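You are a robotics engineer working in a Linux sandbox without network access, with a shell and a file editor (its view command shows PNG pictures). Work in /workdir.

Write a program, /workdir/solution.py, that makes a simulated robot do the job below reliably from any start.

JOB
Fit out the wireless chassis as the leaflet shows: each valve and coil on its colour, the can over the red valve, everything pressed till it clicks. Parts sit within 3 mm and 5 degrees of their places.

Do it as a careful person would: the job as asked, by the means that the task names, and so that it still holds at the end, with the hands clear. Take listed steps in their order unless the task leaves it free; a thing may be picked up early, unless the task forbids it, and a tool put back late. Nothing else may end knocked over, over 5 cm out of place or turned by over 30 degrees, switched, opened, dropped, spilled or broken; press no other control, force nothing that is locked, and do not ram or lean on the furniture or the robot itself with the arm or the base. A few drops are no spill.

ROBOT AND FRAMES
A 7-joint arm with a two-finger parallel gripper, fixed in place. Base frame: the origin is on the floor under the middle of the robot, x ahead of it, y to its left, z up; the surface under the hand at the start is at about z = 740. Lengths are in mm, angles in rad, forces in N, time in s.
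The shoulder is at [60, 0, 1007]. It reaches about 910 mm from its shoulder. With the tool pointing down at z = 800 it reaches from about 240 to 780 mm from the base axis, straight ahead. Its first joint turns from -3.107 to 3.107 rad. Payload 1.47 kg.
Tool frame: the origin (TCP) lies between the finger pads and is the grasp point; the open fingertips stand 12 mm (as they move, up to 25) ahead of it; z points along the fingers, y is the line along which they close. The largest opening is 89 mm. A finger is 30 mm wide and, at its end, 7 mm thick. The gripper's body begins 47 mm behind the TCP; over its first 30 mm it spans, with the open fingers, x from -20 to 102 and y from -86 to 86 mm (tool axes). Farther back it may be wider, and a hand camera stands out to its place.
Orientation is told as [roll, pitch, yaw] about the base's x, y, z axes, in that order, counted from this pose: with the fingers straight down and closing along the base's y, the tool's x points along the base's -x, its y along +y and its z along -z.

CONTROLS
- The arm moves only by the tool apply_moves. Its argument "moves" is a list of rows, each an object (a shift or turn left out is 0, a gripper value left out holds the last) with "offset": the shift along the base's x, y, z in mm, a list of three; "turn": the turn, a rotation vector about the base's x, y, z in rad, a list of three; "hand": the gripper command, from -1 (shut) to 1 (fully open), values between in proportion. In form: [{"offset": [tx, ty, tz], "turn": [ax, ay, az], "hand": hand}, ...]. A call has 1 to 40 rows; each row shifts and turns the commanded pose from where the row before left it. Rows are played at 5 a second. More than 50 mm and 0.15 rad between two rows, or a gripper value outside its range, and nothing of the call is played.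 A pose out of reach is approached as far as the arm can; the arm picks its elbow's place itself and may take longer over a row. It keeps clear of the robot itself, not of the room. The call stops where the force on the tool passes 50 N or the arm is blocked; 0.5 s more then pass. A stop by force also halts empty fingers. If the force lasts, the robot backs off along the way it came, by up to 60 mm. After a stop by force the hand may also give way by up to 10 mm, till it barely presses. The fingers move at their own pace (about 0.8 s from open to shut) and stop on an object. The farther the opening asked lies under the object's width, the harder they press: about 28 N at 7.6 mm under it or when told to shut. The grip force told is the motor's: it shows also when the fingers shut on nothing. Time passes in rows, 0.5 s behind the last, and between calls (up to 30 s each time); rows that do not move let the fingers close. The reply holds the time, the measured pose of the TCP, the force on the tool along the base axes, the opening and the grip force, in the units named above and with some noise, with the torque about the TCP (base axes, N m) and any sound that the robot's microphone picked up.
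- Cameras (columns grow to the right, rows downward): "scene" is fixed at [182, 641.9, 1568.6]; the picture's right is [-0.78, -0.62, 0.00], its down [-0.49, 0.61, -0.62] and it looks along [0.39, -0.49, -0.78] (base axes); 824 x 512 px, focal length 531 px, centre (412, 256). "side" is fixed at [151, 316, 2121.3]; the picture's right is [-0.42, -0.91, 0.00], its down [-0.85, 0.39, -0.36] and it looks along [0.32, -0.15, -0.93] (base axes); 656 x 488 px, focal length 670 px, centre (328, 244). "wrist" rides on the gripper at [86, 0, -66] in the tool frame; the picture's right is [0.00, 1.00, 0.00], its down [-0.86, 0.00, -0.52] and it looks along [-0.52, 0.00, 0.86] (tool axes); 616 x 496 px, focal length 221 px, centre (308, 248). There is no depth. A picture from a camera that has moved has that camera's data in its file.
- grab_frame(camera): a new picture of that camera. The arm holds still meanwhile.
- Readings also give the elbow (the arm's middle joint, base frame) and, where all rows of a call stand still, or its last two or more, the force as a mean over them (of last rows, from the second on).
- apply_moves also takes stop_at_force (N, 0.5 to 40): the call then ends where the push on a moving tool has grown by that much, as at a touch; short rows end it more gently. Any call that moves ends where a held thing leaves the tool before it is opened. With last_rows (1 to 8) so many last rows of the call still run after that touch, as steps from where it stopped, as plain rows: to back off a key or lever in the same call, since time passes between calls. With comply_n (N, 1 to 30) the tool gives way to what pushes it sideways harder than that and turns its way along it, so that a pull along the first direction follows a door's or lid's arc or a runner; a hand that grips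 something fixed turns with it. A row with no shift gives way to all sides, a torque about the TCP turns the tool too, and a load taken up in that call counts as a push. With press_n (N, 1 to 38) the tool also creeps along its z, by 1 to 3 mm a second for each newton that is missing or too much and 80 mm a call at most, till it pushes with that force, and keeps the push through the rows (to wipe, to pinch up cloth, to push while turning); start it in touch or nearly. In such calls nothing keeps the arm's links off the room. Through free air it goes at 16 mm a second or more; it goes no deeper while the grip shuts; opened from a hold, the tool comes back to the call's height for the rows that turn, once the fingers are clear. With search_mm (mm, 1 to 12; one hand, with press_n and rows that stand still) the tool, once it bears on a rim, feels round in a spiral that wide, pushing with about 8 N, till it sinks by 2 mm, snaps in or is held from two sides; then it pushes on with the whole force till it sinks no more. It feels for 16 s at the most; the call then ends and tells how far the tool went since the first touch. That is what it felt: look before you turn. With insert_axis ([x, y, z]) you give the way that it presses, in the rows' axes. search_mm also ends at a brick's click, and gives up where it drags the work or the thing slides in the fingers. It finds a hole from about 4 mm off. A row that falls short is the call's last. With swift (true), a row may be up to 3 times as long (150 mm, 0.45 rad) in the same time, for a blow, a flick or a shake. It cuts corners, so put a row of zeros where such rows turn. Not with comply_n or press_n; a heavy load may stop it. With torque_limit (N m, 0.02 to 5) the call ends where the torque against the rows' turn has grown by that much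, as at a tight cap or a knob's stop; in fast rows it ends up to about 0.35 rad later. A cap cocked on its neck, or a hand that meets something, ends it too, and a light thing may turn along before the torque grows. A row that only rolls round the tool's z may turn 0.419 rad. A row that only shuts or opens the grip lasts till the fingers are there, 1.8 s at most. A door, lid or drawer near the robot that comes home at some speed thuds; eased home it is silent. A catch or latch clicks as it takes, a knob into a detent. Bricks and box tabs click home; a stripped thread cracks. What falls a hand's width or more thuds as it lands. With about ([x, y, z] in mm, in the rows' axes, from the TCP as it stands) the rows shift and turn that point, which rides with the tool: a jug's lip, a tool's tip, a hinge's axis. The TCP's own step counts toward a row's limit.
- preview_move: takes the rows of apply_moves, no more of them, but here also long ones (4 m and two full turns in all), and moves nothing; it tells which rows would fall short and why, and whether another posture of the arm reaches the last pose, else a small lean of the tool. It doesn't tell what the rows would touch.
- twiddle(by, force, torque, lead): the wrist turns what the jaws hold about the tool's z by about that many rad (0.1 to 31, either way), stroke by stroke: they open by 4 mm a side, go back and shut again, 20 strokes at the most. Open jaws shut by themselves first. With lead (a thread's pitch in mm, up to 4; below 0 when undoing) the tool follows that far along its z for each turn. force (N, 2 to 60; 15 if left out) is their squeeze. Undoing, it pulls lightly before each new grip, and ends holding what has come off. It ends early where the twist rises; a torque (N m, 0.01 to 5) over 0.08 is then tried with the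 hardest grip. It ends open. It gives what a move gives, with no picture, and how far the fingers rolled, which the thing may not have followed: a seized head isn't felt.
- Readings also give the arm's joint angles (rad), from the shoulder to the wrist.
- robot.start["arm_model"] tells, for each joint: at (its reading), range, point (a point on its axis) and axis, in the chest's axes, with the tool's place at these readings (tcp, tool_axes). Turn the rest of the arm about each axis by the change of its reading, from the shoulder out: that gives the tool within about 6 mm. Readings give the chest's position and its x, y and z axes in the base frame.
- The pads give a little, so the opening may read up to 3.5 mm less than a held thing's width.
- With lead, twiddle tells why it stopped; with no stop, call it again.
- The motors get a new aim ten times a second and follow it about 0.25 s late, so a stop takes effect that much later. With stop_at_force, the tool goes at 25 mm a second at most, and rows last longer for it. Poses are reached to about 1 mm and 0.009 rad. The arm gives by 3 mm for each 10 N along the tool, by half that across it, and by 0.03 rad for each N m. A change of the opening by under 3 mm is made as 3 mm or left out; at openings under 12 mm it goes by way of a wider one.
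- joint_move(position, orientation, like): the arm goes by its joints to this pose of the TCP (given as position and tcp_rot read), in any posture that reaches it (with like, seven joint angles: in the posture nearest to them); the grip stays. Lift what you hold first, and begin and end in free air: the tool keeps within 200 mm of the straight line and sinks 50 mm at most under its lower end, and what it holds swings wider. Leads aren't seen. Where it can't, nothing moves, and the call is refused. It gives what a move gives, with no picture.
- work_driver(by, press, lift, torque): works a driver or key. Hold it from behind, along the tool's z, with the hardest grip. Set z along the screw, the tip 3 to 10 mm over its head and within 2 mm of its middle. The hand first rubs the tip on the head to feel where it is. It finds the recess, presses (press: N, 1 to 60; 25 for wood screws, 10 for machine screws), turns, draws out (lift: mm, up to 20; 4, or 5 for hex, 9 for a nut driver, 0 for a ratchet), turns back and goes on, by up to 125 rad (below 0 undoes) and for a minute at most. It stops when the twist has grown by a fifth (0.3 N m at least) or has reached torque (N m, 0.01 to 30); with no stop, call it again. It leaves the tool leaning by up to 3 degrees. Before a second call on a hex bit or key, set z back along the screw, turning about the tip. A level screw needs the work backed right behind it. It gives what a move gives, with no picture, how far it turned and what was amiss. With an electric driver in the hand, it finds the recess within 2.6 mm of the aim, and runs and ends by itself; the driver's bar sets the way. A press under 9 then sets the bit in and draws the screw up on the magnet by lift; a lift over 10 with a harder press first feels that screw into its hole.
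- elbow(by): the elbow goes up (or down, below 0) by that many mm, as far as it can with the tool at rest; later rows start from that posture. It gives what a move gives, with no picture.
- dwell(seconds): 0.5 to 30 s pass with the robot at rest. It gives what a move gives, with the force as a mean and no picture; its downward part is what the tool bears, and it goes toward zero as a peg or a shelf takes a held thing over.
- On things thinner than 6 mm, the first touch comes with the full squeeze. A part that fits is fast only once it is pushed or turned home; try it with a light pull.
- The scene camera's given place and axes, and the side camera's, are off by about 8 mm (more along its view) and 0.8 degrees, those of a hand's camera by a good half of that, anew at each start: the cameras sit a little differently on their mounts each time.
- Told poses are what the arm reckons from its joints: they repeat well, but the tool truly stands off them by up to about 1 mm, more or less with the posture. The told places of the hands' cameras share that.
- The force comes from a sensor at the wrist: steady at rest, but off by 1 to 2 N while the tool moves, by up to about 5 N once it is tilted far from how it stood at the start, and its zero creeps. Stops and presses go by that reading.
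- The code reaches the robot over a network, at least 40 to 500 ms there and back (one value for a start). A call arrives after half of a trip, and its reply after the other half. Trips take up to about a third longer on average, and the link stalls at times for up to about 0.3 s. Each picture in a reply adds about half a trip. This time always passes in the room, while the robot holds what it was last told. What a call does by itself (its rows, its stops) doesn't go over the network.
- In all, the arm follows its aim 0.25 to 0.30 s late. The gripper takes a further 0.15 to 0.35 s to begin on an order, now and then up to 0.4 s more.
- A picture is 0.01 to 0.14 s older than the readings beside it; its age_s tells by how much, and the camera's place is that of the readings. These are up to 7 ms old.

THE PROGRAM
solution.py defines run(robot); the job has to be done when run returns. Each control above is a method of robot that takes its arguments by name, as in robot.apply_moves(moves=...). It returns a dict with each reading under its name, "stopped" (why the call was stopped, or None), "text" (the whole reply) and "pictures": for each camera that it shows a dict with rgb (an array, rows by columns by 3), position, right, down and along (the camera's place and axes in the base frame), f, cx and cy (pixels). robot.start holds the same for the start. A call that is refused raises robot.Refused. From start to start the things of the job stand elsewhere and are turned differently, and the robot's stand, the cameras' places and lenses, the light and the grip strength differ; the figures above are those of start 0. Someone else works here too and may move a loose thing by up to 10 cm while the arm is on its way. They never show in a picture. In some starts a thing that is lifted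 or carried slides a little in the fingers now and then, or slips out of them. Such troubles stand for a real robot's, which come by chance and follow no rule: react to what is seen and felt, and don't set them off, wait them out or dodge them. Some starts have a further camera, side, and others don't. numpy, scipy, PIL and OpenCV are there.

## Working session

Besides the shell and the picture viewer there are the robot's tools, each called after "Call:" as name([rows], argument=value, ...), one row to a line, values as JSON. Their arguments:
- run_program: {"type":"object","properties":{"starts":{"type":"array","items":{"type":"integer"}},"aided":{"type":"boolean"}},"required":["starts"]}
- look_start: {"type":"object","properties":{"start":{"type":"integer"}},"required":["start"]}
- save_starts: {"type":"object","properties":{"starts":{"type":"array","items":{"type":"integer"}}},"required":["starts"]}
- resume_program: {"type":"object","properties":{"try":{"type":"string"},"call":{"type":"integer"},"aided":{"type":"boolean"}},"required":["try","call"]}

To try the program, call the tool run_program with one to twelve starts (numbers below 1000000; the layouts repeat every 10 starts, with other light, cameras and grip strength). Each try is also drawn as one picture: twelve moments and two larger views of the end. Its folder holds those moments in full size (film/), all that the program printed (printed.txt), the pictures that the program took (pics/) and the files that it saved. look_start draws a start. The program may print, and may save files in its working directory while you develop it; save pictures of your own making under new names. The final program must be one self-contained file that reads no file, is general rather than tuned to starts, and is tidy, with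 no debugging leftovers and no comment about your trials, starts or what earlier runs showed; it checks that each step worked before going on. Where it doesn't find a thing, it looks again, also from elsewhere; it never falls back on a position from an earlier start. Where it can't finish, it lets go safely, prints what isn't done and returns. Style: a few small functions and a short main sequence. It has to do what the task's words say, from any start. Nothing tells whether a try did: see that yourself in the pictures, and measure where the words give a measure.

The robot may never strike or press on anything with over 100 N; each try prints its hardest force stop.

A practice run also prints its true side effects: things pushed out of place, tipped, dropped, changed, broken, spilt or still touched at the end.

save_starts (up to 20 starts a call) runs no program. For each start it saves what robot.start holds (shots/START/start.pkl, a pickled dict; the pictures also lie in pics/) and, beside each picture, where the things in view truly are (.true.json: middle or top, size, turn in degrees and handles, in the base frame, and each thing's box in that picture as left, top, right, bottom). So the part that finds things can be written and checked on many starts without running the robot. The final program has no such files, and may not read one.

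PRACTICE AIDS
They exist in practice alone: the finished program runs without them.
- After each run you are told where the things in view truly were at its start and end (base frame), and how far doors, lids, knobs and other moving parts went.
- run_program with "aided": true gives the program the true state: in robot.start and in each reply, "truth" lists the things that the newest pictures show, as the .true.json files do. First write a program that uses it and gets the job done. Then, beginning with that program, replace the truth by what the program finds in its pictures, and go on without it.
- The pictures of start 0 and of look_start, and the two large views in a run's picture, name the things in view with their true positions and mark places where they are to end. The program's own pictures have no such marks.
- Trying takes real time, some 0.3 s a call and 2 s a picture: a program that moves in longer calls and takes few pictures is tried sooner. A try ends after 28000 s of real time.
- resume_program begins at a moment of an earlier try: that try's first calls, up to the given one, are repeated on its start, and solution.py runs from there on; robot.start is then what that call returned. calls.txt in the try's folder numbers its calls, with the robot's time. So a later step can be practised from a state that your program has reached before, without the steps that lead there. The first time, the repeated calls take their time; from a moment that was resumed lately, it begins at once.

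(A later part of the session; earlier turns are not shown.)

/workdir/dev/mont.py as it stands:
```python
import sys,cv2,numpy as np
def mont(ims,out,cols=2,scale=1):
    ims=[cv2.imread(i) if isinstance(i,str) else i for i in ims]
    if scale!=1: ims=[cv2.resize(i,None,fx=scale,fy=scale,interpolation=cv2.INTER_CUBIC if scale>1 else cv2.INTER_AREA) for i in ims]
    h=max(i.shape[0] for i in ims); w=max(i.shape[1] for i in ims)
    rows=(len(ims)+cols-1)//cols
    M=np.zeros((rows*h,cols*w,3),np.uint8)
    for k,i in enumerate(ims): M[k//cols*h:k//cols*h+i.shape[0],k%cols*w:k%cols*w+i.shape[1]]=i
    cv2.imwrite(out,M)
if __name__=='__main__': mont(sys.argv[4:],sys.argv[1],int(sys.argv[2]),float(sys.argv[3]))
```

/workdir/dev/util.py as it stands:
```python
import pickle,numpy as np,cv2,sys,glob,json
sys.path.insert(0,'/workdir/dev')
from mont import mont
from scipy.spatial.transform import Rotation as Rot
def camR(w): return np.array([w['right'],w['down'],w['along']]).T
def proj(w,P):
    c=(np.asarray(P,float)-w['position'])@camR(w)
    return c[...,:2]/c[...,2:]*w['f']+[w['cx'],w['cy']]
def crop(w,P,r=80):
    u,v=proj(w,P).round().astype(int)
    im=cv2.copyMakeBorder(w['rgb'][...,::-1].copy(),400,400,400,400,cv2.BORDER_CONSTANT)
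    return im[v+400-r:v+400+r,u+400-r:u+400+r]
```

Call:
run_program(starts=[10,11,12,13,14,15,16,17,18,19], aided=true)

```text
start 10: the program ran to its end; ended at 122 s after 68 calls; force stops 0; side effects: none; picture: runs/005_start10/film.png
truly, at the start (base frame, mm): wireless chassis middle [563.0, 57.0, 792.0], turned -90.0 degrees; red radio valve middle [593.0, -338.0, 789.0], turned -167.0 degrees; gold radio valve middle [426.0, -161.0, 755.0], turned -56.0 degrees; grey radio valve middle [761.0, -49.0, 755.0], turned -85.0 degrees; large glass valve middle [733.0, -139.0, 759.0], turned -31.0 degrees; slim glass valve middle [602.0, -247.0, 759.0], turned 52.0 degrees; green tuning coil middle [705.0, 298.0, 755.0], turned 78.0 degrees; orange tuning coil middle [664.0, 506.0, 755.0], turned -7.0 degrees; small control knob middle [462.0, 511.0, 750.0], turned -66.0 degrees; large control knob middle [747.0, 44.0, 750.0], turned -159.0 degrees; small control knob middle [420.0, 131.0, 750.0], turned 121.0 degrees; screening can middle [596.0, 436.0, 762.0], turned -11.0 degrees
truly, at the end (base frame, mm): wireless chassis middle [563.0, 57.0, 792.0], turned -90.0 degrees; red radio valve middle [593.0, -338.0, 789.0], turned -167.0 degrees; gold radio valve middle [426.0, -161.0, 755.0], turned -56.0 degrees; grey radio valve middle [761.0, -49.0, 755.0], turned -85.0 degrees; large glass valve middle [733.0, -139.0, 759.0], turned -31.0 degrees; slim glass valve middle [602.0, -247.0, 759.0], turned 52.0 degrees; green tuning coil middle [705.0, 298.0, 755.0], turned 78.0 degrees; orange tuning coil middle [664.0, 506.0, 755.0], turned -7.0 degrees; small control knob middle [462.0, 511.0, 750.0], turned -66.0 degrees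; large control knob middle [747.0, 44.0, 750.0], turned -159.0 degrees; small control knob middle [420.0, 131.0, 750.0], turned 121.0 degrees; screening can middle [596.0, 436.0, 762.0], turned -11.0 degrees; extension loudspeaker middle [962.0, 550.0, 860.0], turned -78.0 degrees
[]

start 11: the program ran to its end; ended at 142 s after 68 calls; force stops 0; side effects: none; picture: runs/005_start11/film.png
truly, at the start (base frame, mm): wireless chassis middle [507.0, 10.0, 792.0], turned -161.0 degrees; red radio valve middle [720.0, -246.0, 755.0], turned -158.0 degrees; gold radio valve middle [505.0, -356.0, 755.0], turned -150.0 degrees; grey radio valve middle [736.0, -172.0, 755.0], turned -65.0 degrees; large glass valve middle [732.0, -315.0, 759.0], turned -10.0 degrees; slim glass valve middle [636.0, -401.0, 754.0], turned 0.0 degrees; green tuning coil middle [606.0, 241.0, 755.0], turned 134.0 degrees; orange tuning coil middle [654.0, 394.0, 755.0], turned 66.0 degrees; small control knob middle [585.0, 428.0, 750.0], turned 96.0 degrees; large control knob middle [711.0, 196.0, 750.0], turned 34.0 degrees; small control knob middle [756.0, 263.0, 750.0], turned 133.0 degrees; screening can middle [409.0, 318.0, 762.0], turned 4.0 degrees; valve rack middle [618.0, -280.0, 748.0], turned -90.0 degrees
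truly, at the end (base frame, mm): wireless chassis middle [507.0, 10.0, 792.0], turned -161.0 degrees; red radio valve middle [720.0, -246.0, 755.0], turned -158.0 degrees; gold radio valve middle [505.0, -356.0, 755.0], turned -150.0 degrees; grey radio valve middle [736.0, -172.0, 755.0], turned -65.0 degrees; large glass valve middle [732.0, -315.0, 759.0], turned -10.0 degrees; slim glass valve middle [636.0, -401.0, 754.0], turned 0.0 degrees; green tuning coil middle [606.0, 241.0, 755.0], turned 134.0 degrees; orange tuning coil middle [654.0, 394.0, 755.0], turned 66.0 degrees; small control knob middle [585.0, 428.0, 750.0], turned 96.0 degrees; large control knob middle [711.0, 196.0, 750.0], turned 34.0 degrees; small control knob middle [756.0, 263.0, 750.0], turned 133.0 degrees; screening can middle [409.0, 318.0, 762.0], turned 4.0 degrees
[]

start 12: the program ran to its end; ended at 115 s after 68 calls; force stops 0; side effects: none; picture: runs/005_start12/film.png
truly, at the start (base frame, mm): wireless chassis middle [525.0, 118.0, 792.0], turned 3.0 degrees; red radio valve middle [623.0, -64.0, 755.0], turned -128.0 degrees; gold radio valve middle [497.0, -54.0, 755.0], turned -60.0 degrees; grey radio valve middle [599.0, -385.0, 755.0], turned -101.0 degrees; large glass valve middle [504.0, -148.0, 759.0], turned -75.0 degrees; slim glass valve middle [706.0, -383.0, 754.0], turned -79.0 degrees; green tuning coil middle [523.0, 426.0, 755.0], turned -11.0 degrees; orange tuning coil middle [794.0, 431.0, 755.0], turned -172.0 degrees; small control knob middle [776.0, 273.0, 750.0], turned -83.0 degrees; large control knob middle [574.0, 313.0, 750.0], turned 136.0 degrees; small control knob middle [691.0, 345.0, 750.0], turned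 -101.0 degrees; screening can middle [374.0, 304.0, 762.0], turned 88.0 degrees; valve rack middle [612.0, -250.0, 748.0], turned -90.0 degrees
truly, at the end (base frame, mm): wireless chassis middle [525.0, 118.0, 792.0], turned 3.0 degrees; red radio valve middle [623.0, -64.0, 755.0], turned -128.0 degrees; gold radio valve middle [497.0, -54.0, 755.0], turned -60.0 degrees; grey radio valve middle [599.0, -385.0, 755.0], turned -101.0 degrees; large glass valve middle [504.0, -148.0, 759.0], turned -75.0 degrees; slim glass valve middle [706.0, -383.0, 754.0], turned -79.0 degrees; green tuning coil middle [523.0, 426.0, 755.0], turned -11.0 degrees; orange tuning coil middle [794.0, 431.0, 755.0], turned -172.0 degrees; small control knob middle [776.0, 273.0, 750.0], turned -83.0 degrees; large control knob middle [574.0, 313.0, 750.0], turned 136.0 degrees; small control knob middle [691.0, 345.0, 750.0], turned -101.0 degrees; screening can middle [374.0, 304.0, 762.0], turned 88.0 degrees
[]

start 13: the program ran to its end; ended at 124 s after 68 calls; force stops 0; side effects: none; picture: runs/005_start13/film.png
truly, at the start (base frame, mm): wireless chassis middle [542.0, 16.0, 792.0], turned 100.0 degrees; red radio valve middle [528.0, -490.0, 755.0], turned 71.0 degrees; gold radio valve middle [515.0, -187.0, 755.0], turned -122.0 degrees; grey radio valve middle [477.0, -406.0, 765.0], turned -155.0 degrees; large glass valve middle [713.0, -243.0, 759.0], turned 43.0 degrees; slim glass valve middle [403.0, -322.0, 754.0], turned -92.0 degrees; green tuning coil middle [727.0, -44.0, 755.0], turned -19.0 degrees; orange tuning coil middle [518.0, 445.0, 755.0], turned -76.0 degrees; small control knob middle [719.0, 37.0, 750.0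], turned -58.0 degrees; large control knob middle [739.0, 124.0, 750.0], turned -160.0 degrees; small control knob middle [513.0, 219.0, 750.0], turned -121.0 degrees; screening can middle [803.0, 332.0, 762.0], turned 150.0 degrees; valve rack middle [507.0, -330.0, 748.0], turned -94.0 degrees
truly, at the end (base frame, mm): wireless chassis middle [542.0, 16.0, 792.0], turned 100.0 degrees; red radio valve middle [528.0, -490.0, 755.0], turned 71.0 degrees; gold radio valve middle [515.0, -187.0, 755.0], turned -122.0 degrees; grey radio valve middle [477.0, -406.0, 765.0], turned -155.0 degrees; large glass valve middle [713.0, -243.0, 759.0], turned 43.0 degrees; slim glass valve middle [403.0, -322.0, 754.0], turned -92.0 degrees; green tuning coil middle [727.0, -44.0, 755.0], turned -19.0 degrees; orange tuning coil middle [518.0, 445.0, 755.0], turned -76.0 degrees; small control knob middle [719.0, 37.0, 750.0], turned -58.0 degrees; large control knob middle [739.0, 124.0, 750.0], turned -160.0 degrees; small control knob middle [513.0, 219.0, 750.0], turned -121.0 degrees; screening can middle [803.0, 332.0, 762.0], turned 150.0 degrees; extension loudspeaker middle [962.0, 450.0, 860.0], turned -78.0 degrees; wireless leaflet middle [913.0, -110.0, 873.0], turned -80.0 degrees
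[]

start 14: the program ran to its end; ended at 119 s after 68 calls; force stops 0; side effects: none; picture: runs/005_start14/film.png
truly, at the start (base frame, mm): wireless chassis middle [456.0, -7.0, 792.0], turned 9.0 degrees; red radio valve middle [504.0, -278.0, 755.0], turned -150.0 degrees; gold radio valve middle [642.0, -418.0, 755.0], turned -174.0 degrees; grey radio valve middle [693.0, -156.0, 755.0], turned -4.0 degrees; large glass valve middle [530.0, -403.0, 759.0], turned -72.0 degrees; slim glass valve middle [725.0, -42.0, 754.0], turned -43.0 degrees; green tuning coil middle [681.0, 76.0, 755.0], turned -59.0 degrees; orange tuning coil middle [737.0, 330.0, 755.0], turned -134.0 degrees; small control knob middle [719.0, 158.0, 750.0], turned 40.0 degrees; large control knob middle [483.0, 493.0, 750.0], turned 35.0 degrees; small control knob middle [614.0, 248.0, 750.0], turned -176.0 degrees; screening can middle [418.0, 201.0, 762.0], turned 58.0 degrees
truly, at the end (base frame, mm): wireless chassis middle [456.0, -7.0, 792.0], turned 9.0 degrees; red radio valve middle [504.0, -278.0, 755.0], turned -150.0 degrees; gold radio valve middle [642.0, -418.0, 755.0], turned -174.0 degrees; grey radio valve middle [693.0, -156.0, 755.0], turned -4.0 degrees; large glass valve middle [530.0, -403.0, 759.0], turned -72.0 degrees; slim glass valve middle [725.0, -42.0, 754.0], turned -43.0 degrees; green tuning coil middle [681.0, 76.0, 755.0], turned -59.0 degrees; orange tuning coil middle [737.0, 330.0, 755.0], turned -134.0 degrees; small control knob middle [719.0, 158.0, 750.0], turned 40.0 degrees; large control knob middle [483.0, 493.0, 750.0], turned 35.0 degrees; small control knob middle [614.0, 248.0, 750.0], turned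 -176.0 degrees; screening can middle [418.0, 201.0, 762.0], turned 58.0 degrees
[]

start 15: the program ran to its end; ended at 142 s after 68 calls; force stops 0; side effects: none; picture: runs/005_start15/film.png
truly, at the start (base frame, mm): wireless chassis middle [429.0, 23.0, 792.0], turned -81.0 degrees; red radio valve middle [477.0, -293.0, 755.0], turned 88.0 degrees; gold radio valve middle [749.0, -238.0, 755.0], turned -13.0 degrees; grey radio valve middle [576.0, -433.0, 755.0], turned -155.0 degrees; large glass valve middle [682.0, -80.0, 759.0], turned 48.0 degrees; slim glass valve middle [454.0, -190.0, 754.0], turned 80.0 degrees; green tuning coil middle [656.0, 97.0, 755.0], turned 162.0 degrees; orange tuning coil middle [747.0, 237.0, 755.0], turned 46.0 degrees; small control knob middle [662.0, 26.0, 750.0], turned -64.0 degrees; large control knob middle [833.0, 353.0, 750.0], turned 72.0 degrees; small control knob middle [758.0, 134.0, 750.0], turned 76.0 degrees; screening can middle [452.0, 306.0, 762.0], turned 47.0 degrees; valve rack middle [612.0, -300.0, 748.0], turned -90.0 degrees
truly, at the end (base frame, mm): wireless chassis middle [429.0, 23.0, 792.0], turned -81.0 degrees; red radio valve middle [477.0, -293.0, 755.0], turned 88.0 degrees; gold radio valve middle [749.0, -238.0, 755.0], turned -13.0 degrees; grey radio valve middle [576.0, -433.0, 755.0], turned -155.0 degrees; large glass valve middle [682.0, -80.0, 759.0], turned 48.0 degrees; slim glass valve middle [454.0, -190.0, 754.0], turned 80.0 degrees; green tuning coil middle [656.0, 97.0, 755.0], turned 162.0 degrees; orange tuning coil middle [747.0, 237.0, 755.0], turned 46.0 degrees; small control knob middle [662.0, 26.0, 750.0], turned -64.0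 degrees; large control knob middle [833.0, 353.0, 750.0], turned 72.0 degrees; small control knob middle [758.0, 134.0, 750.0], turned 76.0 degrees; screening can middle [452.0, 306.0, 762.0], turned 47.0 degrees
[]

start 16: the program ran to its end; ended at 119 s after 68 calls; force stops 0; side effects: none; picture: runs/005_start16/film.png
truly, at the start (base frame, mm): wireless chassis middle [480.0, 62.0, 792.0], turned 17.0 degrees; red radio valve middle [558.0, -172.0, 766.0], turned -172.0 degrees; gold radio valve middle [599.0, -381.0, 755.0], turned -176.0 degrees; grey radio valve middle [652.0, -400.0, 755.0], turned 50.0 degrees; large glass valve middle [433.0, -182.0, 759.0], turned -75.0 degrees; slim glass valve middle [717.0, -97.0, 754.0], turned 165.0 degrees; green tuning coil middle [418.0, 272.0, 755.0], turned 83.0 degrees; orange tuning coil middle [527.0, 293.0, 755.0], turned 31.0 degrees; small control knob middle [425.0, 353.0, 750.0], turned -95.0 degrees; large control knob middle [739.0, 60.0, 750.0], turned 14.0 degrees; small control knob middle [660.0, 439.0, 750.0], turned 13.0 degrees; screening can middle [615.0, 572.0, 762.0], turned -143.0 degrees
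truly, at the end (base frame, mm): wireless chassis middle [480.0, 62.0, 792.0], turned 17.0 degrees; red radio valve middle [558.0, -172.0, 766.0], turned -172.0 degrees; gold radio valve middle [599.0, -381.0, 755.0], turned -176.0 degrees; grey radio valve middle [652.0, -400.0, 755.0], turned 50.0 degrees; large glass valve middle [433.0, -182.0, 759.0], turned -75.0 degrees; slim glass valve middle [717.0, -97.0, 754.0], turned 165.0 degrees; green tuning coil middle [418.0, 272.0, 755.0], turned 83.0 degrees; orange tuning coil middle [527.0, 293.0, 755.0], turned 31.0 degrees; small control knob middle [425.0, 353.0, 750.0], turned -95.0 degrees; large control knob middle [739.0, 60.0, 750.0], turned 14.0 degrees; small control knob middle [660.0, 439.0, 750.0], turned 13.0 degrees; screening can middle [615.0, 572.0, 762.0], turned -143.0 degrees; extension loudspeaker middle [962.0, 550.0, 860.0], turned -78.0 degrees
[]

start 17: the program ran to its end; ended at 151 s after 68 calls; force stops 0; side effects: none; picture: runs/005_start17/film.png
truly, at the start (base frame, mm): wireless chassis middle [499.0, -14.0, 792.0], turned -3.0 degrees; red radio valve middle [474.0, -340.0, 755.0], turned 118.0 degrees; gold radio valve middle [709.0, -403.0, 755.0], turned -57.0 degrees; grey radio valve middle [750.0, -114.0, 755.0], turned -147.0 degrees; large glass valve middle [741.0, -279.0, 759.0], turned -84.0 degrees; slim glass valve middle [648.0, -162.0, 754.0], turned 180.0 degrees; green tuning coil middle [627.0, 421.0, 755.0], turned -165.0 degrees; orange tuning coil middle [785.0, 386.0, 755.0], turned 148.0 degrees; small control knob middle [390.0, 274.0, 750.0], turned -86.0 degrees; large control knob middle [620.0, 305.0, 750.0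], turned -104.0 degrees; small control knob middle [484.0, 314.0, 750.0], turned -67.0 degrees; screening can middle [383.0, 193.0, 762.0], turned -73.0 degrees; valve rack middle [609.0, -291.0, 748.0], turned -101.0 degrees
truly, at the end (base frame, mm): wireless chassis middle [499.0, -14.0, 792.0], turned -3.0 degrees; red radio valve middle [474.0, -340.0, 755.0], turned 118.0 degrees; gold radio valve middle [709.0, -403.0, 755.0], turned -57.0 degrees; grey radio valve middle [750.0, -114.0, 755.0], turned -147.0 degrees; large glass valve middle [741.0, -279.0, 759.0], turned -84.0 degrees; slim glass valve middle [648.0, -162.0, 754.0], turned 180.0 degrees; green tuning coil middle [627.0, 421.0, 755.0], turned -165.0 degrees; orange tuning coil middle [785.0, 386.0, 755.0], turned 148.0 degrees; small control knob middle [390.0, 274.0, 750.0], turned -86.0 degrees; large control knob middle [620.0, 305.0, 750.0], turned -104.0 degrees; small control knob middle [484.0, 314.0, 750.0], turned -67.0 degrees; screening can middle [383.0, 193.0, 762.0], turned -73.0 degrees
[]

start 18: the program ran to its end; ended at 152 s after 68 calls; force stops 0; side effects: none; picture: runs/005_start18/film.png
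truly, at the start (base frame, mm): wireless chassis middle [483.0, 128.0, 792.0], turned -178.0 degrees; red radio valve middle [488.0, -105.0, 755.0], turned 116.0 degrees; gold radio valve middle [755.0, -124.0, 755.0], turned 51.0 degrees; grey radio valve middle [700.0, -258.0, 755.0], turned -95.0 degrees; large glass valve middle [601.0, -258.0, 769.0], turned -140.0 degrees; slim glass valve middle [746.0, -37.0, 754.0], turned -119.0 degrees; green tuning coil middle [736.0, 74.0, 755.0], turned 21.0 degrees; orange tuning coil middle [452.0, 265.0, 755.0], turned -18.0 degrees; small control knob middle [584.0, 322.0, 750.0], turned -31.0 degrees; large control knob middle [719.0, 190.0, 750.0], turned -135.0 degrees; small control knob middle [696.0, 434.0, 750.0], turned -89.0 degrees; screening can middle [696.0, 317.0, 762.0], turned -128.0 degrees
truly, at the end (base frame, mm): wireless chassis middle [483.0, 128.0, 792.0], turned -178.0 degrees; red radio valve middle [488.0, -105.0, 755.0], turned 116.0 degrees; gold radio valve middle [755.0, -124.0, 755.0], turned 51.0 degrees; grey radio valve middle [700.0, -258.0, 755.0], turned -95.0 degrees; large glass valve middle [601.0, -258.0, 769.0], turned -140.0 degrees; slim glass valve middle [746.0, -37.0, 754.0], turned -119.0 degrees; green tuning coil middle [736.0, 74.0, 755.0], turned 21.0 degrees; orange tuning coil middle [452.0, 265.0, 755.0], turned -18.0 degrees; small control knob middle [584.0, 322.0, 750.0], turned -31.0 degrees; large control knob middle [719.0, 190.0, 750.0], turned -135.0 degrees; small control knob middle [696.0, 434.0, 750.0], turned -89.0 degrees; screening can middle [696.0, 317.0, 762.0], turned -128.0 degrees; wireless leaflet middle [927.0, 10.0, 873.0], turned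 -95.0 degrees; extension loudspeaker middle [962.0, 600.0, 860.0], turned -78.0 degrees
[]

start 19: the program ran to its end; ended at 140 s after 68 calls; force stops 0; side effects: none; picture: runs/005_start19/film.png
truly, at the start (base frame, mm): wireless chassis middle [465.0, 36.0, 792.0], turned -52.0 degrees; red radio valve middle [730.0, -315.0, 755.0], turned -54.0 degrees; gold radio valve middle [740.0, -242.0, 755.0], turned -21.0 degrees; grey radio valve middle [445.0, -400.0, 755.0], turned -85.0 degrees; large glass valve middle [438.0, -238.0, 759.0], turned -115.0 degrees; slim glass valve middle [704.0, 72.0, 754.0], turned -68.0 degrees; green tuning coil middle [565.0, 315.0, 755.0], turned -58.0 degrees; orange tuning coil middle [610.0, 447.0, 755.0], turned 84.0 degrees; small control knob middle [393.0, 367.0, 750.0], turned 136.0 degrees; large control knob middle [663.0, 254.0, 750.0], turned 7.0 degrees; small control knob middle [658.0, 546.0, 750.0], turned 173.0 degrees; screening can middle [471.0, 463.0, 762.0], turned 1.0 degrees; valve rack middle [533.0, -271.0, 748.0], turned -104.0 degrees
truly, at the end (base frame, mm): wireless chassis middle [465.0, 36.0, 792.0], turned -52.0 degrees; red radio valve middle [730.0, -315.0, 755.0], turned -54.0 degrees; gold radio valve middle [740.0, -242.0, 755.0], turned -21.0 degrees; grey radio valve middle [445.0, -400.0, 755.0], turned -85.0 degrees; large glass valve middle [438.0, -238.0, 759.0], turned -115.0 degrees; slim glass valve middle [704.0, 72.0, 754.0], turned -68.0 degrees; green tuning coil middle [565.0, 315.0, 755.0], turned -58.0 degrees; orange tuning coil middle [610.0, 447.0, 755.0], turned 84.0 degrees; small control knob middle [393.0, 367.0, 750.0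], turned 136.0 degrees; large control knob middle [663.0, 254.0, 750.0], turned 7.0 degrees; small control knob middle [658.0, 546.0, 750.0], turned 173.0 degrees; screening can middle [471.0, 463.0, 762.0], turned 1.0 degrees
[]
```

```bash
cd /workdir; ls runs; du -sh runs; df -h . | tail -1
```

```text
002_start1
003_start0
004_start7
005_start10
005_start11
005_start12
005_start13
005_start14
005_start15
005_start16
005_start17
005_start18
005_start19
595M	runs
/dev/vda        252G  2.0G   80G   3% /
```

```bash
cd /workdir; mkdir -p src data; for i in 10 11 12 13 14 15 16 17 18 19; do python3 - <<EOF
import pickle
L=pickle.load(open('runs/005_start$i/log.pkl','rb'))
pickle.dump(L,open('data/log$i.pkl','wb'))
EOF
rm -rf runs/005_start$i; done
cat > src/a_head.py <<'EOF'
"""Fits out the wireless chassis in the leaflet's order: knobs, coils, valves, can.

The hand camera is calibrated on the chassis, and all things are found by matching
shape models to its pictures. A part that lies, or is too far out, is first stood up
on a clear spot; then it is taken from above, measured in the hand and pressed home.
Lengths are in mm, angles in rad, forces in N.
"""
import copy
import itertools

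import cv2
import numpy as np
from scipy.optimize import least_squares
from scipy.spatial.transform import Rotation

PI = np.pi
TABLE_Z = 740.0
X, Y, Z = np.eye(3)
TOOL_DOWN = np.diag([-1.0, 1.0, -1.0])


def turn(vector):
    return Rotation.from_rotvec(vector).as_matrix()


def about(axis, angles):
    return turn(np.multiply.outer(angles, axis))


def unit(v):
    return v / np.linalg.norm(v, axis=-1, keepdims=True).clip(1e-9)


def grid(*values):
    return np.stack(np.meshgrid(*values, indexing="ij"), -1).reshape(-1, len(values))


def rotate(R, v):
    return (R @ np.asarray(v, float)[..., None])[..., 0]


def frame_along(axis):
    side = unit(np.cross(axis, X if abs(axis[0]) < 0.8 else Y))
    return np.column_stack([side, np.cross(axis, side), axis])

EOF
cat > src/b_shapes.py <<'EOF'

# ---------------------------------------------------------------- shapes

class Lathe:
    """A body of revolution about z; each (z, radius, paint) ends one band of its outline."""

    def __init__(self, outline, at=(0, 0, 0)):
        self.at = np.array(at, float)
        self.bands = [(a[0], a[1], b[0], b[1], PAINT[b[2]]) for a, b in zip(outline, outline[1:])]
        z, r = np.array([o[:2] for o in outline], float).T
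        self.middle = self.at + Z * (z.min() + z.max()) / 2
        self.half = np.array([r.max(), r.max(), np.ptp(z) / 2])

    def hit(self, eye, rays):
        """Yields the rays' depth (inf where they miss) and the paint, for each band."""
        o = eye - self.at
        aa, ab, dz = (rays[..., :2] ** 2).sum(-1), rays[..., :2] @ o[:2], rays[..., 2]
        bb = o[:2] @ o[:2]
        for z0, r0, z1, r1, paint in self.bands:
            if z0 == z1:
                t = (z0 - o[2]) / dz
                rr = aa * t * t + 2 * ab * t + bb
                yield np.where((rr - r0 * r0) * (rr - r1 * r1) <= 0, t, np.inf), paint
                continue
            slope = (r1 - r0) / (z1 - z0)
            r = r0 + slope * (o[2] - z0)
            a, b = aa - (slope * dz) ** 2, ab - r * slope * dz
            root = np.sqrt(b * b - a * (bb - r * r))
            for t in ((-b - root) / a, (-b + root) / a):
                z = o[2] + t * dz
                yield np.where((z - z0) * (z - z1) <= 0, t, np.inf), paint

    def skin(self, step):
        """Yields points on the surface as (point, normal, area, paint)."""
        for z0, r0, z1, r1, paint in self.bands:
            length = np.hypot(z1 - z0, r1 - r0)
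            rings = max(1, round(length / step))
            for k in range(rings):
                z, r = np.array([z0, r0]) + (k + 0.5) / rings * np.array([z1 - z0, r1 - r0])
                n = max(3, round(2 * PI * r / step))
                for out in about(Z, (np.arange(n) + k / 2) * 2 * PI / n) @ X:
                    normal = (out * (z1 - z0) + Z * (r0 - r1)) / length
                    yield self.at + r * out + z * Z, normal, 2 * PI * r * length / rings / n, paint


class Block:
    """A box between two corners."""

    def __init__(self, low, high, paint):
        self.middle, self.half = np.add(low, high) / 2, np.abs(np.subtract(high, low)) / 2
        self.paint = PAINT[paint]

    def hit(self, eye, rays):
        a, b = (self.middle - self.half - eye) / rays, (self.middle + self.half - eye) / rays
        near, far = np.minimum(a, b).max(-1), np.maximum(a, b).min(-1)
        yield np.where(near <= far, near, np.inf), self.paint

    def skin(self, step):
        for axis, sign in itertools.product(range(3), (-1, 1)):
            counts = np.maximum(1, np.round(2 * self.half / step)).astype(int)
            spans = [(np.arange(n) + 0.5) * 2 / n - 1 for n in counts]
            spans[axis] = [sign]
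            points = grid(*spans)
            area = 4 * self.half.prod() / self.half[axis] / len(points)
            for point in points:
                yield self.middle + point * self.half, sign * np.eye(3)[axis], area, self.paint


class Thing:
    """Solids in a frame with origin p and axes R. A part's origin is its middle, z runs to its top."""

    def __init__(self, name, solids, step=9.0):
        self.name, self.solids = name, solids
        self.p, self.R = None, np.eye(3)
        self.skin = [np.array(c) for c in zip(*(s for solid in solids for s in solid.skin(step)))]

    def at(self, p, R):
        placed = copy.copy(self)
        placed.p, placed.R = np.array(p, float), R
        return placed

    def world(self, points):
        return np.asarray(points, float) @ self.R.T + self.p

    def local(self, points):
        return (points - self.p) @ self.R

    def distance(self, points):
        """Signed distance from the solids' bounding boxes and cylinders."""
        points, nearest = self.local(points), np.inf
        for solid in self.solids:
            d = np.abs(points - solid.middle)
            if isinstance(solid, Lathe):
                d = np.stack([np.hypot(d[..., 0], d[..., 1]), d[..., 2]], -1) - solid.half[1:]
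            else:
                d = d - solid.half
            nearest = np.minimum(nearest, np.linalg.norm(d.clip(0), axis=-1) + d.max(-1).clip(None, 0))
        return nearest

EOF
cat > dev/rect.py <<'EOF'
# quick colour read-out for bootstrapping
import sys; sys.path.insert(0,'/workdir/dev')
from util import *
for i in range(10,20):
    L=pickle.load(open(f'data/log{i}.pkl','rb'))
    out=[]
    for r in L[:6]+L[8:9]+L[-1:]:
        im=r['pictures']['wrist']['rgb'][:250].reshape(-1,3).astype(float)
        g=(im[:,1]/im[:,0]); m=g>np.percentile(g,70)-0.08
        out.append(np.median(im[m],0).astype(int))
    print(i,*out)
ims=[pickle.load(open(f'data/log{i}.pkl','rb'))[k]['pictures']['wrist']['rgb'][...,::-1] for i,k in ((13,0),(13,1),(13,2),(13,3),(13,4),(13,5),(17,6),(17,7),(17,8),(17,9),(17,10),(17,11))]
mont(ims,'v/a.png',4,0.68)
EOF
python3 dev/rect.py
```

```text
10 [-9223372036854775808 -9223372036854775808 -9223372036854775808] [76 83 61] [82 89 67] [ 96 105  80] [112 122  95] [87 96 72] [110 117  94] [107 117  90]
11 [-9223372036854775808 -9223372036854775808 -9223372036854775808] [71 80 60] [64 72 54] [ 89 100  77] [ 92 103  81] [81 92 70] [87 94 78] [85 96 75]
12 [-9223372036854775808 -9223372036854775808 -9223372036854775808] [65 73 54] [-9223372036854775808 -9223372036854775808 -9223372036854775808] [ 94 104  80] [123 137 109] [-9223372036854775808 -9223372036854775808 -9223372036854775808] [ 91 100  80] [-9223372036854775808 -9223372036854775808 -9223372036854775808]
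13 [122 135 101] [103 114  84] [123 135 103] [137 150 114] [142 155 121] [-9223372036854775808 -9223372036854775808 -9223372036854775808] [164 174 142] [134 148 112]
14 [-9223372036854775808 -9223372036854775808 -9223372036854775808] [79 87 65] [ 97 106  83] [103 113  87] [120 132 104] [-9223372036854775808 -9223372036854775808 -9223372036854775808] [107 119  94] [-9223372036854775808 -9223372036854775808 -9223372036854775808]
15 [88 94 68] [71 77 54] [ 96 103  76] [108 116  85] [110 118  88] [102 110  81] [-9223372036854775808 -9223372036854775808 -9223372036854775808] [113 122  91]
16 [-9223372036854775808 -9223372036854775808 -9223372036854775808] [-9223372036854775808 -9223372036854775808 -9223372036854775808] [-9223372036854775808 -9223372036854775808 -9223372036854775808] [ 91 101  77] [101 113  88] [-9223372036854775808 -9223372036854775808 -9223372036854775808] [-9223372036854775808 -9223372036854775808 -9223372036854775808] [-9223372036854775808 -9223372036854775808 -9223372036854775808]
17 [86 86 60] [84 84 57] [93 92 66] [105 105  74] [115 115  83] [106 106  76] [120 116  88] [119 119  86]
18 [-9223372036854775808 -9223372036854775808 -9223372036854775808] [-9223372036854775808 -9223372036854775808 -9223372036854775808] [-9223372036854775808 -9223372036854775808 -9223372036854775808] [-9223372036854775808 -9223372036854775808 -9223372036854775808] [122 132 105] [-9223372036854775808 -9223372036854775808 -9223372036854775808] [-9223372036854775808 -9223372036854775808 -9223372036854775808] [-9223372036854775808 -9223372036854775808 -9223372036854775808]
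19 [-9223372036854775808 -9223372036854775808 -9223372036854775808] [84 95 69] [-9223372036854775808 -9223372036854775808 -9223372036854775808] [128 143 109] [117 131 101] [-9223372036854775808 -9223372036854775808 -9223372036854775808] [-9223372036854775808 -9223372036854775808 -9223372036854775808] [132 149 114]/workdir/dev/rect.py:9: RuntimeWarning: divide by zero encountered in divide
  g=(im[:,1]/im[:,0]); m=g>np.percentile(g,70)-0.08
/workdir/dev/rect.py:9: RuntimeWarning: invalid value encountered in divide
  g=(im[:,1]/im[:,0]); m=g>np.percentile(g,70)-0.08
numpy/_core/fromnumeric.py:3860: RuntimeWarning: Mean of empty slice.
  return _methods._mean(a, axis=axis, dtype=dtype,
numpy/_core/_methods.py:136: RuntimeWarning: invalid value encountered in divide
  ret = um.true_divide(
/workdir/dev/rect.py:10: RuntimeWarning: invalid value encountered in cast
  out.append(np.median(im[m],0).astype(int))
```

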